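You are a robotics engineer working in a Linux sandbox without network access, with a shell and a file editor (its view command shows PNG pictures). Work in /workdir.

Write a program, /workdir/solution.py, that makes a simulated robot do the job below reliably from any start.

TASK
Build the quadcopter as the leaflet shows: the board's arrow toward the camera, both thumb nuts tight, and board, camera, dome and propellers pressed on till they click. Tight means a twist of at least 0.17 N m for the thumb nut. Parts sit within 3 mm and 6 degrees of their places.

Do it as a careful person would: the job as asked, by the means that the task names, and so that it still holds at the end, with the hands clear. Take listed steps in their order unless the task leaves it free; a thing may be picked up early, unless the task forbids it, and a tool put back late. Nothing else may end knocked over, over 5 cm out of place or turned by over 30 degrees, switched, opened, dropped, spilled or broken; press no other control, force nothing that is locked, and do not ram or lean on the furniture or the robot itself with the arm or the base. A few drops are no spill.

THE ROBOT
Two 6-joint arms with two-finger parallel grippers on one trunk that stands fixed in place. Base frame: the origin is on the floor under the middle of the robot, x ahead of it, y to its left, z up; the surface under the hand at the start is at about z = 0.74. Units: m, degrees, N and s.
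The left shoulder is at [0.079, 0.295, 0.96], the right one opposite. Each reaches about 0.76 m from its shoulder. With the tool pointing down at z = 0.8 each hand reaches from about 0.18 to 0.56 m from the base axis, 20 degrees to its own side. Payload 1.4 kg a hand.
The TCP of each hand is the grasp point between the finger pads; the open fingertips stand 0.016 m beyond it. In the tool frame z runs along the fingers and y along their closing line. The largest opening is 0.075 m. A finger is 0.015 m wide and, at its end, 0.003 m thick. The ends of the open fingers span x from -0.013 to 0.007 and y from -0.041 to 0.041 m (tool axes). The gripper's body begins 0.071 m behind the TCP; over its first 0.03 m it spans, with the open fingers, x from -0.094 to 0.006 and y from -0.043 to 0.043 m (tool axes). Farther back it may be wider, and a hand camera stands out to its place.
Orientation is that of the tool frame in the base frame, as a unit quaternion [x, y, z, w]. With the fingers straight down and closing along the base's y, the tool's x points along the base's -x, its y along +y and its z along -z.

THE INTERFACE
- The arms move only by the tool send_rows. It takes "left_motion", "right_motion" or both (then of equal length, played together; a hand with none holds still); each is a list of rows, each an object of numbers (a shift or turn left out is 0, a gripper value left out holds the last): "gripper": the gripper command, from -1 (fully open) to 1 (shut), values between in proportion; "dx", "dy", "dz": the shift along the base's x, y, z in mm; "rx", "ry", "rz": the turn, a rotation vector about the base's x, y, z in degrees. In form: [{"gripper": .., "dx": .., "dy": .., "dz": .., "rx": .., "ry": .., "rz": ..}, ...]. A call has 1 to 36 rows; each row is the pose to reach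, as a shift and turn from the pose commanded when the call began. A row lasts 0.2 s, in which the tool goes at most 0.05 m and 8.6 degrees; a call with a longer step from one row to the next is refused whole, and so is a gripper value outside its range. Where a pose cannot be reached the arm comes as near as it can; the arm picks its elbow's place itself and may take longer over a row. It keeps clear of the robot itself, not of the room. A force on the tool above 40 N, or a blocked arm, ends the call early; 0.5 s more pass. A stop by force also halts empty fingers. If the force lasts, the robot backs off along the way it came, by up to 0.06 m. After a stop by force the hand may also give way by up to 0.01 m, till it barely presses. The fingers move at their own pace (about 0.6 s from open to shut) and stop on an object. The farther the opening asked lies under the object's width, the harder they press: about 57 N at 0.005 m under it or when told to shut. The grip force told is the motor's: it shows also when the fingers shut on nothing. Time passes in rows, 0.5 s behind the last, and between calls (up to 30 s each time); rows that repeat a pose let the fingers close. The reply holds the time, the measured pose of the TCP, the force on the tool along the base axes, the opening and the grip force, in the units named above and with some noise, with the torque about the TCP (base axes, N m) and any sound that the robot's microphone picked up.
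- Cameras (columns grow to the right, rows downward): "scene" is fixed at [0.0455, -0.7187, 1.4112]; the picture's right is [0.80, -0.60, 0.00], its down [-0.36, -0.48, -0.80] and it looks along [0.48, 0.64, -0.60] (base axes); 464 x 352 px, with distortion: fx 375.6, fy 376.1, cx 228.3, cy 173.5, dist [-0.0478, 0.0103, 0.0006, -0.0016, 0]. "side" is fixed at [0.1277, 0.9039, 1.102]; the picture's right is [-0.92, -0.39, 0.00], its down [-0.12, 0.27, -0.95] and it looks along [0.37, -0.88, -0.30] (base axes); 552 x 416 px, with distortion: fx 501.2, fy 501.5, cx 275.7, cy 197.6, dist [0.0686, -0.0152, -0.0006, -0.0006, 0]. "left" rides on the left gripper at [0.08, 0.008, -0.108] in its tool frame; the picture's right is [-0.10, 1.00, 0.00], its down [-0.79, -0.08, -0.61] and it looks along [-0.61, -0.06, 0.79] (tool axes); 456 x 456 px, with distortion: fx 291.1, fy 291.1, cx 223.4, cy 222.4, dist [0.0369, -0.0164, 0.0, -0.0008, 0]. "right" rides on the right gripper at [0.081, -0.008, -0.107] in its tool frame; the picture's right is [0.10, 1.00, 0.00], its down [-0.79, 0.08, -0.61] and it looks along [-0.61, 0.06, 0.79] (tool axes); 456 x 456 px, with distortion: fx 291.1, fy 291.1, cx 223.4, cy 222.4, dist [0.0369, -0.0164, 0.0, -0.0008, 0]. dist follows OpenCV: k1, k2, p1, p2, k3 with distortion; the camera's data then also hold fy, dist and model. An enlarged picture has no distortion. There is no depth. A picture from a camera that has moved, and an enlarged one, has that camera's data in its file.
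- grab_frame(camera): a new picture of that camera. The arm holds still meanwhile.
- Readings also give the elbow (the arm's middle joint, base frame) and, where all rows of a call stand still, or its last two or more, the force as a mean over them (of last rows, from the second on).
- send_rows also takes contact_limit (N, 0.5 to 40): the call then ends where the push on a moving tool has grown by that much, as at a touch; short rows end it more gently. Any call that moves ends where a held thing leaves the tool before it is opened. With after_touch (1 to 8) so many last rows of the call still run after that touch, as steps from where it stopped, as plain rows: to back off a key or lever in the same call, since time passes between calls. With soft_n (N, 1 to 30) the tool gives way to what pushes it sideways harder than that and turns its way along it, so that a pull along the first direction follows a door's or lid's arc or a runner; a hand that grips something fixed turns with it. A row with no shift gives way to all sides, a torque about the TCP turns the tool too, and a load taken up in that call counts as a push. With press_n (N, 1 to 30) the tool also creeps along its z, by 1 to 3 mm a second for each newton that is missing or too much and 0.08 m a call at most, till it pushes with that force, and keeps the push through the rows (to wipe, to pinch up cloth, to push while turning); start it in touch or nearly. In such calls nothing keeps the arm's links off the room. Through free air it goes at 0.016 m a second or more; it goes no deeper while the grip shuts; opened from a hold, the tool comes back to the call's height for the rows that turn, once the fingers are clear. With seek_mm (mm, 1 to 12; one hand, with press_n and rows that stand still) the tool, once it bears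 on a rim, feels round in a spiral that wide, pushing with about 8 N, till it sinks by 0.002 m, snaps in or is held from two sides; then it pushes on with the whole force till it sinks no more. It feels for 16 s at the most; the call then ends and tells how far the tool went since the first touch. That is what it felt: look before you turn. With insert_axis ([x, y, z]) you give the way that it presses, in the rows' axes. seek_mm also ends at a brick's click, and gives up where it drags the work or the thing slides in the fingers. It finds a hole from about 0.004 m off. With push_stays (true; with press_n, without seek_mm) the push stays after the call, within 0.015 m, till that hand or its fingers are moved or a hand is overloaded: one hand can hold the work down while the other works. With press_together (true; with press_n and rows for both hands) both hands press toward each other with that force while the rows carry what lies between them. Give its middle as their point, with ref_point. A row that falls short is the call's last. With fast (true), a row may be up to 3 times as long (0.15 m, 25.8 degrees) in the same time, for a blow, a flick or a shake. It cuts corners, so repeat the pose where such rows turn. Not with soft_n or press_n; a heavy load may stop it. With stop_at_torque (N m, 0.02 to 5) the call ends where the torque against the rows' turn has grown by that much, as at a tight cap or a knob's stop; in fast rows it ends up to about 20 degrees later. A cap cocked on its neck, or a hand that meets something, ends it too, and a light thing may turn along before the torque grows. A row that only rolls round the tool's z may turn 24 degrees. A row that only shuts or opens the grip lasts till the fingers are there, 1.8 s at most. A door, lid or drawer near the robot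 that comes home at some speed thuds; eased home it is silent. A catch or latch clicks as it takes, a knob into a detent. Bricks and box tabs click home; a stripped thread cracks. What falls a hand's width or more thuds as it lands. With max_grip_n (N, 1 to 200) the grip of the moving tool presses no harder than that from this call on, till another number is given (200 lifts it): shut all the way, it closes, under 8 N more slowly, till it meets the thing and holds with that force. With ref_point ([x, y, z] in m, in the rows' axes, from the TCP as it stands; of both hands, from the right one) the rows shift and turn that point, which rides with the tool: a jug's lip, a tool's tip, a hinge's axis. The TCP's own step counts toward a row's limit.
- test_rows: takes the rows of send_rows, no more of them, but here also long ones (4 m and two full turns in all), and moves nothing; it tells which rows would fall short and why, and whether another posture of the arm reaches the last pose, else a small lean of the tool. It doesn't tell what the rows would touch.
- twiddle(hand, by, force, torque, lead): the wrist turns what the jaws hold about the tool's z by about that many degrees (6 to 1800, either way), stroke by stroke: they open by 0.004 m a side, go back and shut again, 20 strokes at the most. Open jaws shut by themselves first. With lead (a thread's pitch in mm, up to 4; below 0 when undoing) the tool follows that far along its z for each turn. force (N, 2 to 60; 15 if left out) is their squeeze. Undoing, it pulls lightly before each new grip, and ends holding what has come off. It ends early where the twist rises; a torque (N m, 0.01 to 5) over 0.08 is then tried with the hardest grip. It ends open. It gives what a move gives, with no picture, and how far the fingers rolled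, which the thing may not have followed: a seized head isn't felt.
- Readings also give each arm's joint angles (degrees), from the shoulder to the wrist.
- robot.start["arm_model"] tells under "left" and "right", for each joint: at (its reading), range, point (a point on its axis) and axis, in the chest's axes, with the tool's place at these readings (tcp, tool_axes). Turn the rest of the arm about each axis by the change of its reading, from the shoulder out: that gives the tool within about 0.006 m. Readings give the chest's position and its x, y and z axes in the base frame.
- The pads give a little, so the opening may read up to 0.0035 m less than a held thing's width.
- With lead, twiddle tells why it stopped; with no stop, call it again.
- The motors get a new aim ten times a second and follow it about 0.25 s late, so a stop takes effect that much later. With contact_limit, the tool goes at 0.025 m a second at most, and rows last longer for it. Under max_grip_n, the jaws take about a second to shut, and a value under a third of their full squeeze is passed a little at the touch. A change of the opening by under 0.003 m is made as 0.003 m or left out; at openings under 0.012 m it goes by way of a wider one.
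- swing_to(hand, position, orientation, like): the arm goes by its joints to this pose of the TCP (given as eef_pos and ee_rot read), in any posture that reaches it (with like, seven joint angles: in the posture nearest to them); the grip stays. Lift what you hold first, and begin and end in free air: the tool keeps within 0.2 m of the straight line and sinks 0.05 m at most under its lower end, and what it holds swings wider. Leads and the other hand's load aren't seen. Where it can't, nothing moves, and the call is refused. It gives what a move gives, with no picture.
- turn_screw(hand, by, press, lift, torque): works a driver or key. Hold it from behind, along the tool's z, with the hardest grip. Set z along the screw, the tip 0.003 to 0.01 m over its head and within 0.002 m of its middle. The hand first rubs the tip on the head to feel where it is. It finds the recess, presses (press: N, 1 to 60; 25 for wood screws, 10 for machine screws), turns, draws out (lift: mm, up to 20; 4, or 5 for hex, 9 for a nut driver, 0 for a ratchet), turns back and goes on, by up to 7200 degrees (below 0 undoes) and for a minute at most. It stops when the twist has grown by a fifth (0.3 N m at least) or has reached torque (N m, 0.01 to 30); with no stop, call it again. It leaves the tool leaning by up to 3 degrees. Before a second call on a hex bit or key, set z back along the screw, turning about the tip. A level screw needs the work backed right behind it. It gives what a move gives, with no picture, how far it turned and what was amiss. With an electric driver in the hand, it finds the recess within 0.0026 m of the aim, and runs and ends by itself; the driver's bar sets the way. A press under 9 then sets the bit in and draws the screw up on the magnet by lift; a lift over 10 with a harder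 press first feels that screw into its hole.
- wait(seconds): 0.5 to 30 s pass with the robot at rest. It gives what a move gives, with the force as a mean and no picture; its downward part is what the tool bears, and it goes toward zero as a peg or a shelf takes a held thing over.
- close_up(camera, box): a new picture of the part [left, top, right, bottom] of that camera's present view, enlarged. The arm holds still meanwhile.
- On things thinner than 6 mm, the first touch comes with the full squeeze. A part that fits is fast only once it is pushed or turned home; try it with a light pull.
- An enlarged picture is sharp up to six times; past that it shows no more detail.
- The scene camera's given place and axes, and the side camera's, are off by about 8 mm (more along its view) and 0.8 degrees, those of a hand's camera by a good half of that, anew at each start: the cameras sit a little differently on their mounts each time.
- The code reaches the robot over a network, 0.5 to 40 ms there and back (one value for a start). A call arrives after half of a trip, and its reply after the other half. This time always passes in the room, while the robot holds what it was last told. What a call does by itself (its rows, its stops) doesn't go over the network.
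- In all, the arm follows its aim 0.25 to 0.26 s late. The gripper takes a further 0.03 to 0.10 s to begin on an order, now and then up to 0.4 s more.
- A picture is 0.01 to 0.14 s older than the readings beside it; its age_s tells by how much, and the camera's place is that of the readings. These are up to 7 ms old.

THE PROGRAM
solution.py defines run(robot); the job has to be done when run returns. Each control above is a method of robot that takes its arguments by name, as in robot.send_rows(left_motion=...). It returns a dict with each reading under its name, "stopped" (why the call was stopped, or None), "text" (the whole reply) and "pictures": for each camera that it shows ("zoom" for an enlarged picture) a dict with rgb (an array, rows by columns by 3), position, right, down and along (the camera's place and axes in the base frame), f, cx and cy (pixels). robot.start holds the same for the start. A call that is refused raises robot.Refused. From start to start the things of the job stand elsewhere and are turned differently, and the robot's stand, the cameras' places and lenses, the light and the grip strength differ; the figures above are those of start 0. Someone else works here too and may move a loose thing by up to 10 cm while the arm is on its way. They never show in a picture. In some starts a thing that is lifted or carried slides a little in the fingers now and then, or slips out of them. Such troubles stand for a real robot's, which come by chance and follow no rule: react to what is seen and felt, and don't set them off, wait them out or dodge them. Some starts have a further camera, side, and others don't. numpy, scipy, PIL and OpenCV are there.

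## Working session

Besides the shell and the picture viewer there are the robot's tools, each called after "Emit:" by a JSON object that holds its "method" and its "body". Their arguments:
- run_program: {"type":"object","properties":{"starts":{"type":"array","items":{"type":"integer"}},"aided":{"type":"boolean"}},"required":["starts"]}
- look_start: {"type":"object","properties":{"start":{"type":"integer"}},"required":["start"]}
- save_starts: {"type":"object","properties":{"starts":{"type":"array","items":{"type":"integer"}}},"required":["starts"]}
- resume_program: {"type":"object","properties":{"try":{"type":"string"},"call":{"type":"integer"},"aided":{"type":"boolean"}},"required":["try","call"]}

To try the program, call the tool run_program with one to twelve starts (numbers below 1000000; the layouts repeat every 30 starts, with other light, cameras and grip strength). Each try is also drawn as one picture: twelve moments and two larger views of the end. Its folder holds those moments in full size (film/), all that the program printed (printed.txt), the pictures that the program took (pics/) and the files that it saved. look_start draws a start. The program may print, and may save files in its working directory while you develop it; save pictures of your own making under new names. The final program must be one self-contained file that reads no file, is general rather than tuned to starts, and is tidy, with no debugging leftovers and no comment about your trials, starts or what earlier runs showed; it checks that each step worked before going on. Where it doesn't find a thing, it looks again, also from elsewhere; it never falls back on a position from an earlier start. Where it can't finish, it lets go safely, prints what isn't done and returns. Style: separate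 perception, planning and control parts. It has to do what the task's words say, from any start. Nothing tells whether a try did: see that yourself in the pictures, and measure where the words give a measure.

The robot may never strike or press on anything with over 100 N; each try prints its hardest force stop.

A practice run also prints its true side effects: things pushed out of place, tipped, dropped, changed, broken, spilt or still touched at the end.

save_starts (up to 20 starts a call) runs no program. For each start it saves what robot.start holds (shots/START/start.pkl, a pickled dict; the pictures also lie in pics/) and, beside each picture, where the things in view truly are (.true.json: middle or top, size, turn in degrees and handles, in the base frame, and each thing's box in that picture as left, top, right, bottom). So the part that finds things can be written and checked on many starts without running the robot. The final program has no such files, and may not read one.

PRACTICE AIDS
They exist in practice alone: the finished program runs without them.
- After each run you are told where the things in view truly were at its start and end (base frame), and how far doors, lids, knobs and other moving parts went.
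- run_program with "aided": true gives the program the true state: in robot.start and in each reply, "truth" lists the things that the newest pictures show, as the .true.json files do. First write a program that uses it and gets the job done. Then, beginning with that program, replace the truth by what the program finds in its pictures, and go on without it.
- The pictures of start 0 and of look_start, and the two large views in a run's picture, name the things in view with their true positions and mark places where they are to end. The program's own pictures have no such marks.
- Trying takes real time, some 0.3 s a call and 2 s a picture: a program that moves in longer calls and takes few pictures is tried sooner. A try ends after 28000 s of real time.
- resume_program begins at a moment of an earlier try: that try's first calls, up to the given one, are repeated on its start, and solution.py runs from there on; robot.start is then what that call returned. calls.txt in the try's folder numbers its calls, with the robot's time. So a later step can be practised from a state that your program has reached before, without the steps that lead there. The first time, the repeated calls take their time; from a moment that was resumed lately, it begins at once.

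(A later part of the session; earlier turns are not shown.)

```bash
cd /workdir && cat src/i_hand.py src/g_scene.py
```

```text
# ======================================================================================
# Control: moving one hand
# ======================================================================================

def camera_pose(picture):
    u, _, vt = np.linalg.svd(np.array([picture['right'], picture['down'], picture['along']], float).T)
    return pose(u @ vt, picture['position'])


class Hand:
    """Moves one tool through true poses, allowing for the arm's errors and for its joints' friction."""

    def __init__(self, robot, name):
        self.robot, self.name, self.side = robot, name, 1 if name == 'left' else -1
        self.linkage = Linkage(robot.start['arm_model'][name], np.array(robot.start['chest position']))
        self.gauge = Gauge(self.linkage)
        self.friction, self.bias = np.array([0.15, 0.34, 0.15, 0.15, 0.2, 0.22]), np.zeros(6)
        self.held, self.taken, self.width = None, None, None
        self.clicked = self.pressing = self.refused = self.settling = False
        self._note(robot.start)
        self.command, self.in_step = self.read, False
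        self.told_mount = inv(self.read) @ camera_pose(robot.start['pictures'][name])
        self.mount, self.white, self.view, self.zoom = self.told_mount, None, None, None

    def _note(self, reply):
        self.reply, self.opening = reply, reply[self.name + '_width']
        self.clicked |= any(sound in str(reply.get('heard')) for sound in ('snap', 'click'))
        self.read = pose(Rotation.from_quat(reply[self.name + '_ee_rot']).as_matrix(), reply[self.name + '_eef_pos'])
        return reply

    @property
    def angles(self):
        return self.linkage.solve(self.read)

    @property
    def T(self):
        return self.gauge.truly(self.angles)[0]

    @property
    def gripping(self):
        return self.reply[self.name + '_grasp_force'] > 5

    @property
    def holding(self):
        """Whether the fingers still stand as they did on the part that they took."""
        return self.gripping and self.opening > max(self.width - 0.007, 0.004)

    def picture(self, box=None):
        """A picture of this hand's camera, enlarged if a box is given; it also tells the pose as read."""
        if self.settling:
            time.sleep(0.25)
            self.settling = False
        if box is None:
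            picture = self.robot.grab_frame(camera=self.name)['pictures'][self.name]
        else:
            picture = self.robot.close_up(camera=self.name, box=box)['pictures']['zoom']
        self.read = camera_pose(picture) @ inv(self.told_mount)
        return picture

    def _rows(self, commands, step):
        """Splits a path of commanded poses into steps that are short enough."""
        before = self.command
        for T in commands:
            shift, swing = T[:3, 3] - before[:3, 3], turn_of(T[:3, :3] @ before[:3, :3].T)
            n = max(1, math.ceil(length(shift) / step), math.ceil(length(swing) / (8.3 * DEG)))
            yield from (pose(turn(swing * k / n) @ before[:3, :3], before[:3, 3] + shift * k / n)
                        for k in range(1, n + 1))
            before = T

    def _send(self, commands, opening=None, **options):
        rows = []
        for T in commands:
            values = np.r_[(T[:3, 3] - self.command[:3, 3]) / MM, turn_of(T[:3, :3] @ self.command[:3, :3].T) / DEG]
            rows.append(dict(zip(('dx', 'dy', 'dz', 'rx', 'ry', 'rz'), values.round(3).tolist())))
            if opening is not None:
                rows[-1]['gripper'] = float(np.clip(1 - 2 * opening / WIDE, -1, 1))
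        reply = self._note(self.robot.send_rows(**{self.name + '_motion': rows}, **options))
        self.command, self.settling = commands[-1], True
        log('rows', self.name, len(rows), options, reply)
        if reply['stopped'] or 'press_n' in options:
            self.command, self.in_step = self.read, False
        elif 'out of reach' in reply['text']:
            self.command, self.in_step = self.linkage.frames(self.angles + self.bias)[0], False
        return reply

    def get_in_step(self):
        """Makes the commanded pose a known one again, if the arm can take it; for free air only."""
        if not self.in_step:
            T = self.read
            with contextlib.suppress(self.robot.Refused):
                self._note(self.robot.swing_to(hand=self.name, position=T[:3, 3].tolist(),
                                               orientation=Rotation.from_matrix(T[:3, :3]).as_quat().tolist(),
                                               like=self.reply[self.name + '_joint angles']))
                self.command, self.in_step = T, True

    def follow(self, poses, step=0.045, opening=None, free=True, **options):
        """Goes through true poses, by at most step a row; false if the move was stopped."""
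        before, lead, commands = self.angles, np.zeros(6), []
        for T in poses:
            q = self.gauge.joints(T)
            lead = np.clip(lead + (q - before) / 0.15, -1, 1)
            commands.append(self.linkage.frames(q + self.bias + lead * self.friction)[0])
            before = q
        rows = list(self._rows(commands, step))
        while rows:
            turned = [length(turn_of(T[:3, :3] @ self.command[:3, :3].T)) > 160 * DEG for T in rows[:36]]
            n = turned.index(True) if any(turned) else len(turned)
            stopped = self._send(rows[:n], opening, **options)['stopped']
            if stopped:
                # A finger that still touched a part which was let go stops the call as it comes clear.
                return self.held is None and 'left the tool' in stopped and self.line(poses[-1], free=False)
            rows = rows[n:]
        log('Q', self.name, free, self.in_step, self.held is not None, before, self.angles, lead, self.bias, self.friction)
        if free and self.in_step and before[2] > 60:
            miss = np.clip(before - self.angles, -0.4, 0.4)
            self.bias = np.clip(self.bias + 0.15 * miss, -1.5, 1.5)
            self.friction = np.clip(self.friction + 0.1 * miss * lead, 0.03, 1.0)
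        return True

    def line(self, goal, step=0.03, **options):
        """Goes to a pose along a straight line."""
        start = self.T
        shift, swing = goal[:3, 3] - start[:3, 3], turn_of(goal[:3, :3] @ start[:3, :3].T)
        n = max(1, math.ceil(length(shift) / step))
        return self.follow([pose(turn(swing * k / n) @ start[:3, :3], start[:3, 3] + shift * k / n)
                            for k in range(1, n + 1)], **options)

    def sweep(self, goal):
        """Poses on the way to a goal, as the joints would go there."""
        start, end = self.angles, self.gauge.joints(goal)
        poses = [self.gauge.truly(start + (end - start) * s)[0] for s in np.linspace(0, 1, 5)]
        n = 4 * max(max(length(b[:3, 3] - a[:3, 3]) / 0.043, length(turn_of(b[:3, :3] @ a[:3, :3].T)) / (7.6 * DEG))
                    for a, b in zip(poses, poses[1:]))
        return [self.gauge.truly(start + (end - start) * s)[0] for s in np.linspace(0, 1, math.ceil(n) + 2)[1:]]

    def set_opening(self, opening):
        return self._send([self.command], opening)

    def press(self, force):
        """Pushes straight down with a force, which stays until the hand is moved."""
        self._send([self.command] * 12, press_n=force, insert_axis=[0, 0, -1], push_stays=True)
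        self.pressing = force > 1

    def ease(self):
        if self.pressing:
            self.press(1)

    def shove(self, force):
        """Pushes down harder than press can, by aiming deep and stopping at a force."""
        self.pressing = self.line(raised(self.T, -0.08), free=False, contact_limit=force)
        self.ease()

    @property
    def torque(self):
        """The torque that resists a clockwise turn about the vertical."""
        return self.reply[self.name + '_torque'][2]
# ======================================================================================
# Perception: finding and following the parts
# ======================================================================================

HUES = ('red', 'orange', 'yellow', 'green', 'teal', 'blue', 'purple')
# What gives a part away: the pixels' class, their middle on the part and their radius (mm), and their least area (cm²).
TELLTALES = {'grey hub': ('dark', (0, 0, 10), 65, 45), 'black plate': ('dark', (0, 0, 8), 45, 25),
             'teal battery': ('teal', (0, 0, 25), 40, 7), 'red arm': ('red', (-20, 0, 18), 55, 6),
             'white arm': ('dark', (0, 0, 33), 16, 0.4), 'yellow guard': ('yellow', (16, 0, 10), 55, 3),
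             'blue prop': ('blue', (0, 0, 7), 50, 2.5), 'orange prop': ('orange', (0, 0, 7), 50, 2.5),
             'green board': ('green', (0, 0, 10), 22, 2.5), 'red camera': ('red', (0, 0, 18), 15, 1.3),
             'purple nut': ('purple', (0, 0, 18), 14, 1), 'white dome': ('faint', (0, 0, 8), 26, 0.8)}
# The map of the table: its cells' size and their middles, with rows along x and columns along y.
CELL = 4 * MM
GRID = np.stack(np.meshgrid(np.arange(0.1, 0.86, CELL), np.arange(-0.76, 0.76, CELL), [TABLE], indexing='ij'),
                axis=-1)[:, :, 0].astype(np.float32)
# The share of a model's edges that must show in a picture, to find a part and to follow one.
FOUND, FOLLOWED = 0.62, 0.5


def white_of(rgb):
    """The table top's colour, from a picture that is mostly of the table."""
    pixels = rgb[:300:3, ::3].reshape(-1, 3).astype(float)
    brightness = pixels.sum(axis=1)
    return np.median(pixels[brightness > np.percentile(brightness, 75)], axis=0)


def colour_masks(view):
    """Which pixels have each of the kit's hues, which are dark, which look like the table, and its faint edges."""
    features = view.smooth(0.8)
    chroma = np.linalg.norm(features[..., 1:], axis=2) / (features[..., 0] + 0.08)
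    hues = unit((np.array([COLOURS[hue] for hue in HUES]) @ TO_FEATURE.T)[:, 1:])
    nearest = np.argmax(features[..., 1:] @ hues.T, axis=2)
    masks = {hue: (nearest == k) & (chroma > 0.55) for k, hue in enumerate(HUES)}
    masks['dark'] = (chroma <= 0.55) & (features[..., 0] < 0.5)
    masks['table'] = (chroma < 0.16) & (features[..., 0] > 0.55)
    steepness = np.hypot(*(cv2.Sobel(view.smooth(1.2)[..., 0], cv2.CV_32F, a, 1 - a) / 8 for a in (0, 1)))
    masks['faint'] = (steepness > 0.014) & (cv2.erode(masks['table'].astype(np.uint8), np.ones((3, 3))) > 0)
    return masks


def disc(radius):
    return cv2.getStructuringElement(cv2.MORPH_ELLIPSE, (2 * radius + 1,) * 2)


def silhouette(view, bodies, grow=0):
    mask = np.zeros(view.size[::-1], np.uint8)
    for model, T in bodies:
        pixels = np.clip(view.pixels(apply(T, model.corners)), -5000, 5000).round().astype(np.int32)
        for hull in model.hulls(pixels):
            cv2.fillConvexPoly(mask, cv2.convexHull(hull), 1)
    return cv2.dilate(mask, disc(grow)) > 0


def frame_of(view, model, T):
    """The corners of the pixel box round a model."""
    pixels = view.pixels(apply(T, model.corners))
    return pixels.min(axis=0), pixels.max(axis=0)


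def colour_match(view, model, T, others):
    """The share of a model's visible surface that has about the colour it should have, and the share in view."""
    low, high = frame_of(view, model, T)
    xs, ys = (np.linspace(a, b, 28) for a, b in zip(low, high))
    pixels = np.stack(np.meshgrid(xs, ys), axis=-1).reshape(-1, 2)
    own = np.isfinite(model.cast(T, view.rays(pixels))[0])
    pixels = pixels[own & view.holds(pixels)]
    _, body, expected, _ = cast_all([(model, T), *others], view.rays(pixels))
    if np.sum(body == 0) < 5:
        return 0.0, 0.0
    column, row = pixels[body == 0].round().astype(int).T
    found, expected = view.smooth(0.8)[row, column], expected[body == 0]
    tints = [f[:, 1:] / (f[:, :1] + 0.15) for f in (found, expected)]
    alike = np.linalg.norm(tints[0] - tints[1], axis=1) < 0.25 + 0.5 * np.linalg.norm(tints[1], axis=1)
    ratio = (found[:, 0] + 0.1) / (expected[:, 0] + 0.1)
    return float(np.mean(alike & (ratio > 0.5) & (ratio < 1.9))), float(len(found) / own.sum())


def from_above(view, camera, masks, height):
    """Masks of a view laid on the map, as if all that they show were at one height over the table."""
    seen = apply(inv(camera), GRID + (0, 0, height))
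    pixels = np.where((np.linalg.norm(seen, axis=2) < 0.62)[..., None], view.pixels(seen), -9).astype(np.float32)
    return cv2.remap(np.dstack(masks).astype(np.float32), pixels, None, cv2.INTER_LINEAR)


class Scene:
    """Keeps track of the kit's parts through the pictures of the hand cameras."""

    def __init__(self, hands):
        self.hands = hands
        self.parts = [Part(kind, colour) for kind, colour, count in KIT for _ in range(count)]
        self.hub, self.belief = self.parts[0], Belief(hands, self.parts)
        self.glimpses, self.hints = [], []

    def those(self, state=None, kind=None, colour=None):
        return [part for part in self.parts if state in (None, part.state) and kind in (None, part.kind)
                and colour in (None, part.colour)]

    def whole(self, part):
        """The model of a part with all that is mounted on it."""
        return part.model.joined([(p.model, inv(part.T) @ p.T) for p in self.parts if p.rides_on(part)])

    def calibrate(self, hand):
        """Finds the table's colour in a hand's camera, and where that camera truly sits, from the fingers in it."""
        picture = hand.picture()
        hand.white = white_of(picture['rgb'])
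        views = [View(picture, hand.white), View(hand.picture([88, 130, 368, 410]), hand.white)]
        fingers, told, carry = gripper_model(hand.opening), inv(hand.told_mount), adjoint(hand.told_mount)
        T = shift_into_place(views[0], fingers, told, [], 36)[0]
        fit = refine(views, fingers, T, carry @ spread(4, 0.3) @ carry.T, (), (12, 12, 6, 3), told)
        log('calibrate', hand.name, fit.score, twist_of(told @ inv(fit.T)) / U, hand.white)
        if fit.score > FOUND:
            hand.mount = inv(fit.T)
        return fit.score > FOUND

    def _around(self, hand, view, without=(), riders=False):
        """The gripper and the parts that may show in a view, as models with their poses in the camera."""
        bodies, to_camera = [(gripper_model(hand.opening), inv(hand.mount))], inv(hand.T @ hand.mount)
        bodies += [(gripper_model(other.opening), to_camera @ other.T) for other in self.hands
                   if other is not hand and length(other.T[:3, 3] - hand.T[:3, 3]) < 0.3]
        for part in self.parts:
            left_out = any(part is other or (riders and part.rides_on(other)) for other in without)
            if part.state != 'unseen' and not left_out and not (part.rides_on(self.hub) and self.hub.state == 'unseen'):
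                T = to_camera @ part.T
                low, high = frame_of(view, part.model, T)
                if T[2, 3] > 0.02 and np.all(high > 0) and np.all(low < view.size):
                    bodies.append((part.model, T))
        return bodies

    def _view(self, hand):
        hand.view = View(hand.picture(), hand.white)
        self.belief.note_move(hand)
        return hand.view

    def _zoom(self, hand, model, T, least=0.1):
        """An enlarged view, at least that many metres wide, of a model that is at T in a hand's camera."""
        low, high = (np.clip(corner, 0, hand.view.size) for corner in frame_of(hand.view, model, T))
        side = int(np.clip(max(*(high - low) + 24, least * hand.view.f / T[2, 3]), 76, hand.view.size.min()))
        left, top = np.clip((low + high - side) / 2, 0, hand.view.size - side).astype(int).tolist()
        view = View(hand.picture([left, top, left + side, top + side]), hand.white)
        self.belief.note_move(hand)
        return view

    def look(self, hand):
        """Takes a picture, follows the loose parts in it, and searches it for those that are missing."""
        view = self._view(hand)
        eye = (hand.T @ hand.mount)[:3, 3]
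        for part in sorted(self.those('loose'), key=lambda p: length(p.T[:3, 3] - eye)):
            self._follow(hand, view, part)
        masks = colour_masks(view)
        for kind, colour, _ in KIT:
            for part in self.those('unseen', kind, colour):
                if not any(self._try(hand, view, part, spot) for spot in self._seeds(hand, view, part, masks)):
                    break
        if self.hub.parent is None and not self.those('mounted'):
            vote = np.where(masks['table'], 1, -1) * ~silhouette(view, self._around(hand, view), 5)
            self.glimpses.append((hand, hand.angles, vote.astype(np.int8)))
        show(self, hand, view, 'look')

    def inspect(self, hand, part):
        """Looks closely at a loose or mounted part; true if it is about where it was thought to be."""
        view = self._zoom(hand, self.whole(part), self.belief.expect(hand, part)[0])
        found = self._follow(hand, view, part)
        show(self, hand, view, 'inspect')
        return found

    def _follow(self, hand, view, part):
        """Fits a part near its expected place; one that is clearly not there counts as unseen again."""
        model, (T, covariance) = self.whole(part), self.belief.expect(hand, part)
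        low, high = frame_of(view, model, T)
        if T[2, 3] < 0.02 or length(T[:3, 3]) > 0.6 or np.any(high < 0) or np.any(low > view.size):
            return False
        others, scale = self._around(hand, view, [part], riders=True), view.f / T[2, 3]
        share = colour_match(view, model, T, others)[1]
        if share < 0.2 and len(Outline(view, model, T, others)) < 100:
            return False
        reach = 3 * math.sqrt(np.linalg.eigvalsh(covariance[:3, :3])[-1]) * scale
        start = shift_into_place(view, model, T, others, reach)[0] if reach > 7 else T
        fit = refine([view], model, start, 2 * covariance, others, (8, 5, 3), T)
        log('follow', hand.name, part, share, reach, fit.score, fit.count, self.belief.surprise(hand, part, fit), twist_of(inv(T) @ fit.T) / U)
        if fit.count < 10:
            return False
        if fit.score < FOUND or self.belief.surprise(hand, part, fit) > 25:
            yaws = (-14, -7, 0, 7, 14) if part.period else (0,)
            start = max((shift_into_place(view, model, T @ place(yaw=yaw), others, reach + 12 * MM * scale)
                         for yaw in yaws), key=lambda trial: trial[1])[0]
            moved = refine([view], model, start, covariance + spread((10, 10, 0.3), (0.3, 0.3, 10)), others, (10, 6, 3), T)
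            log('moved?', moved.score, twist_of(inv(T) @ moved.T) / U)
            if (share > 0.4 or moved.count > 150) and moved.score > max(FOUND, fit.score + (0.05 if fit.score < FOUND else -0.03)):
                self.belief.doubt(part, 10, 10)
                fit = moved
        if fit.score > FOLLOWED and self.belief.surprise(hand, part, fit) < 40:
            self.belief.update(hand, part, fit)
            return True
        if part.state == 'loose' and share > 0.6 and length(T[:3, 3]) < 0.45:
            log('LOST', part)
            part.state = 'unseen'
        return False

    def _seeds(self, hand, view, part, masks):
        """Places on the table where pixels that no known thing explains suggest a part, the likeliest first."""
        name, point, radius, least = TELLTALES[str(part)]
        unexplained = ~silhouette(view, self._around(hand, view), 5 if name == 'faint' else 3)
        layers = from_above(view, hand.T @ hand.mount, [masks[name] & unexplained, masks['table'] & unexplained,
                                                        unexplained], point[2] * MM)
        sigma = 0.6 * radius * MM / CELL
        area = cv2.GaussianBlur(layers[..., 0], (0, 0), sigma) * 2 * math.pi * (100 * sigma * CELL) ** 2
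        round_about = cv2.blur(layers, (int(2 * (radius + 25) * MM / CELL),) * 2)
        peaks = ((area == cv2.dilate(area, np.ones((int(sigma) * 2 + 1,) * 2))) & (area > least)
                 & (round_about[..., 1] > 0.25 * round_about[..., 2]))
        return GRID[peaks][np.argsort(-area[peaks])] + (0, 0, point[2] * MM)

    def _try(self, hand, view, part, spot):
        """Tests whether a missing part stands at a spot, at any yaw, and confirms that in an enlarged picture."""
        others, camera, model = self._around(hand, view), hand.T @ hand.mount, self.whole(part)
        _, point, radius, _ = TELLTALES[str(part)]
        reach = (0.35 * radius + 9) * MM * view.f / apply(inv(camera), spot)[2]
        starts = (inv(camera) @ place(*spot, yaw) @ pose(None, -np.array(point) * MM)
                  for yaw in np.arange(0, part.period or 1, 15))
        trials = sorted((shift_into_place(view, model, T, others[:1], reach) for T in starts), key=lambda t: -t[1])
        if trials[0][1] < 0.28:
            return False
        last, fits = part.local, []
        for T, _ in trials[:3]:
            part.local = place(*(camera @ T)[:2, 3], TABLE, yaw_of(camera @ T))
            self.belief.forget(part, 15, 10)
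            prior, covariance = self.belief.expect(hand, part)
            fits.append((refine([view], model, T, covariance, others, (10, 6, 3), prior), part.local, prior, covariance))
        fit, part.local, prior, covariance = max(fits, key=lambda entry: entry[0].score)
        colour, share = colour_match(view, model, fit.T, others)
        log('try', hand.name, part, (camera @ fit.T)[:3, 3] * 100, yaw_of(camera @ fit.T), trials[0][1], fit.score, fit.count, colour, share)
        if fit.score > 0.66 and fit.count > 15 and colour > 0.4:
            self.hints.append((str(part), fit.score * min(fit.count, 100), part.middle))
        if fit.score > 0.56 and colour > 0.4 and share > (0.8 if part.colour == 'white' else 0.55):
            zoom = self._zoom(hand, model, fit.T)
            fit = refine([zoom], model, fit.T, covariance, others, (12, 8, 5, 3), prior)
            log('confirm', part, fit.score, fit.count, colour_match(zoom, model, fit.T, others), self.belief.surprise(hand, part, fit))
            show(self, hand, zoom, 'confirm', [(model, fit.T)])
            if fit.score > (0.55 if part.kind == 'dome' else FOUND) and self.belief.surprise(hand, part, fit) < 25:
                part.state, part.sought = 'loose', False
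                self.belief.update(hand, part, fit)
                return True
        part.local = last
        return False

    def hint(self, part, visited):
        """The likeliest spot, away from those visited, at which a part like this seemed to show; or None."""
        taken = visited + [other.middle for other in self.those(None, part.kind) if other.state != 'unseen']
        hints = [(weight, spot) for name, weight, spot in self.hints
                 if name == str(part) and all(length((spot - other)[:2]) > 0.035 for other in taken)]
        return max(hints, key=lambda hint: hint[0], default=(0, None))[1]

    def inspect_held(self, hand):
        """Fits the held part in the fingers; true if it is there."""
        part = hand.held
        model, T, taken = self.whole(part), inv(hand.mount) @ part.local, inv(hand.mount) @ hand.taken
        view = hand.zoom = self._zoom(hand, model, T, 0.12)
        others = self._around(hand, view, [part], riders=True)
        fit = refine([view], model, T, spread((1, 1, 0.3), (1, 1, 3)), others, (12, 8, 5, 3), taken)
        free = refine([view], model, fit.T, spread(4, 6), others, (12, 8, 5, 3))
        if free.score < FOUND:
            start = shift_into_place(view, model, T, others, 10 * MM * view.f / T[2, 3])[0]
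            free = max(free, refine([view], model, start, spread(6, 10), others, (24, 16, 10, 5, 3), T),
                       key=lambda f: f.score)
        log('held', part, fit.score, fit.count, twist_of(inv(taken) @ fit.T) / U, 'free', free.score, twist_of(inv(taken) @ free.T) / U)
        if free.score > max(FOLLOWED, fit.score + 0.06):
            fit, hand.taken = free, hand.mount @ free.T
        if fit.score > FOLLOWED:
            part.local = hand.mount @ fit.T
        show(self, hand, view, 'held')
        return fit.score > FOLLOWED

    def inspect_target(self, hand, part):
        """Follows what the held part is to go on, in the same picture or else in one of its own."""
        found = self._follow(hand, hand.zoom, part)
        show(self, hand, hand.zoom, 'held')
        if not found:
            self.look(hand)
            found = part.root.state != 'unseen' and self.inspect(hand, part.root)
        return found

    def misfit(self, hand, part, seat):
        """How a mounted part lies off its seat, as a twist; None if it can't be made out."""
        T = self.belief.expect(hand, part)[0]
        view = self._zoom(hand, part.model, T, 0.12)
        self._follow(hand, view, self.hub)
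        T = self.belief.expect(hand, part)[0]
        fit = refine([view], part.model, T, spread((0.7, 0.7, 3), (3, 3, 5)), self._around(hand, view, [part]), (16, 10, 5, 3))
        off = twist_of(inv(self.belief.expect(hand, part.parent)[0] @ seat) @ fit.T)
        log('misfit', part, fit.score, fit.count, off / U)
        show(self, hand, view, 'seat')
        return off if fit.score > FOLLOWED else None

    def bare_table(self):
        """The cells of the map that mostly showed as table top, or on which a part lies."""
        votes = sum(from_above(hand.view, hand.gauge.truly(angles)[0] @ hand.mount, [vote], 0)
                    for hand, angles, vote in self.glimpses)
        bare = (votes > 0.3).astype(np.uint8)
        for part in self.those('loose'):
            cells = np.rint((apply(part.T, part.model.corners) - GRID[0, 0])[:, 1::-1] / CELL).astype(np.int32)
            cv2.fillConvexPoly(bare, cv2.convexHull(cells), 1)
        bare = cv2.morphologyEx(cv2.morphologyEx(bare, cv2.MORPH_CLOSE, disc(4)), cv2.MORPH_OPEN, disc(6))
        _, labels, stats, _ = cv2.connectedComponentsWithStats(bare)
        return labels == 1 + np.argmax(stats[1:, cv2.CC_STAT_AREA])
```

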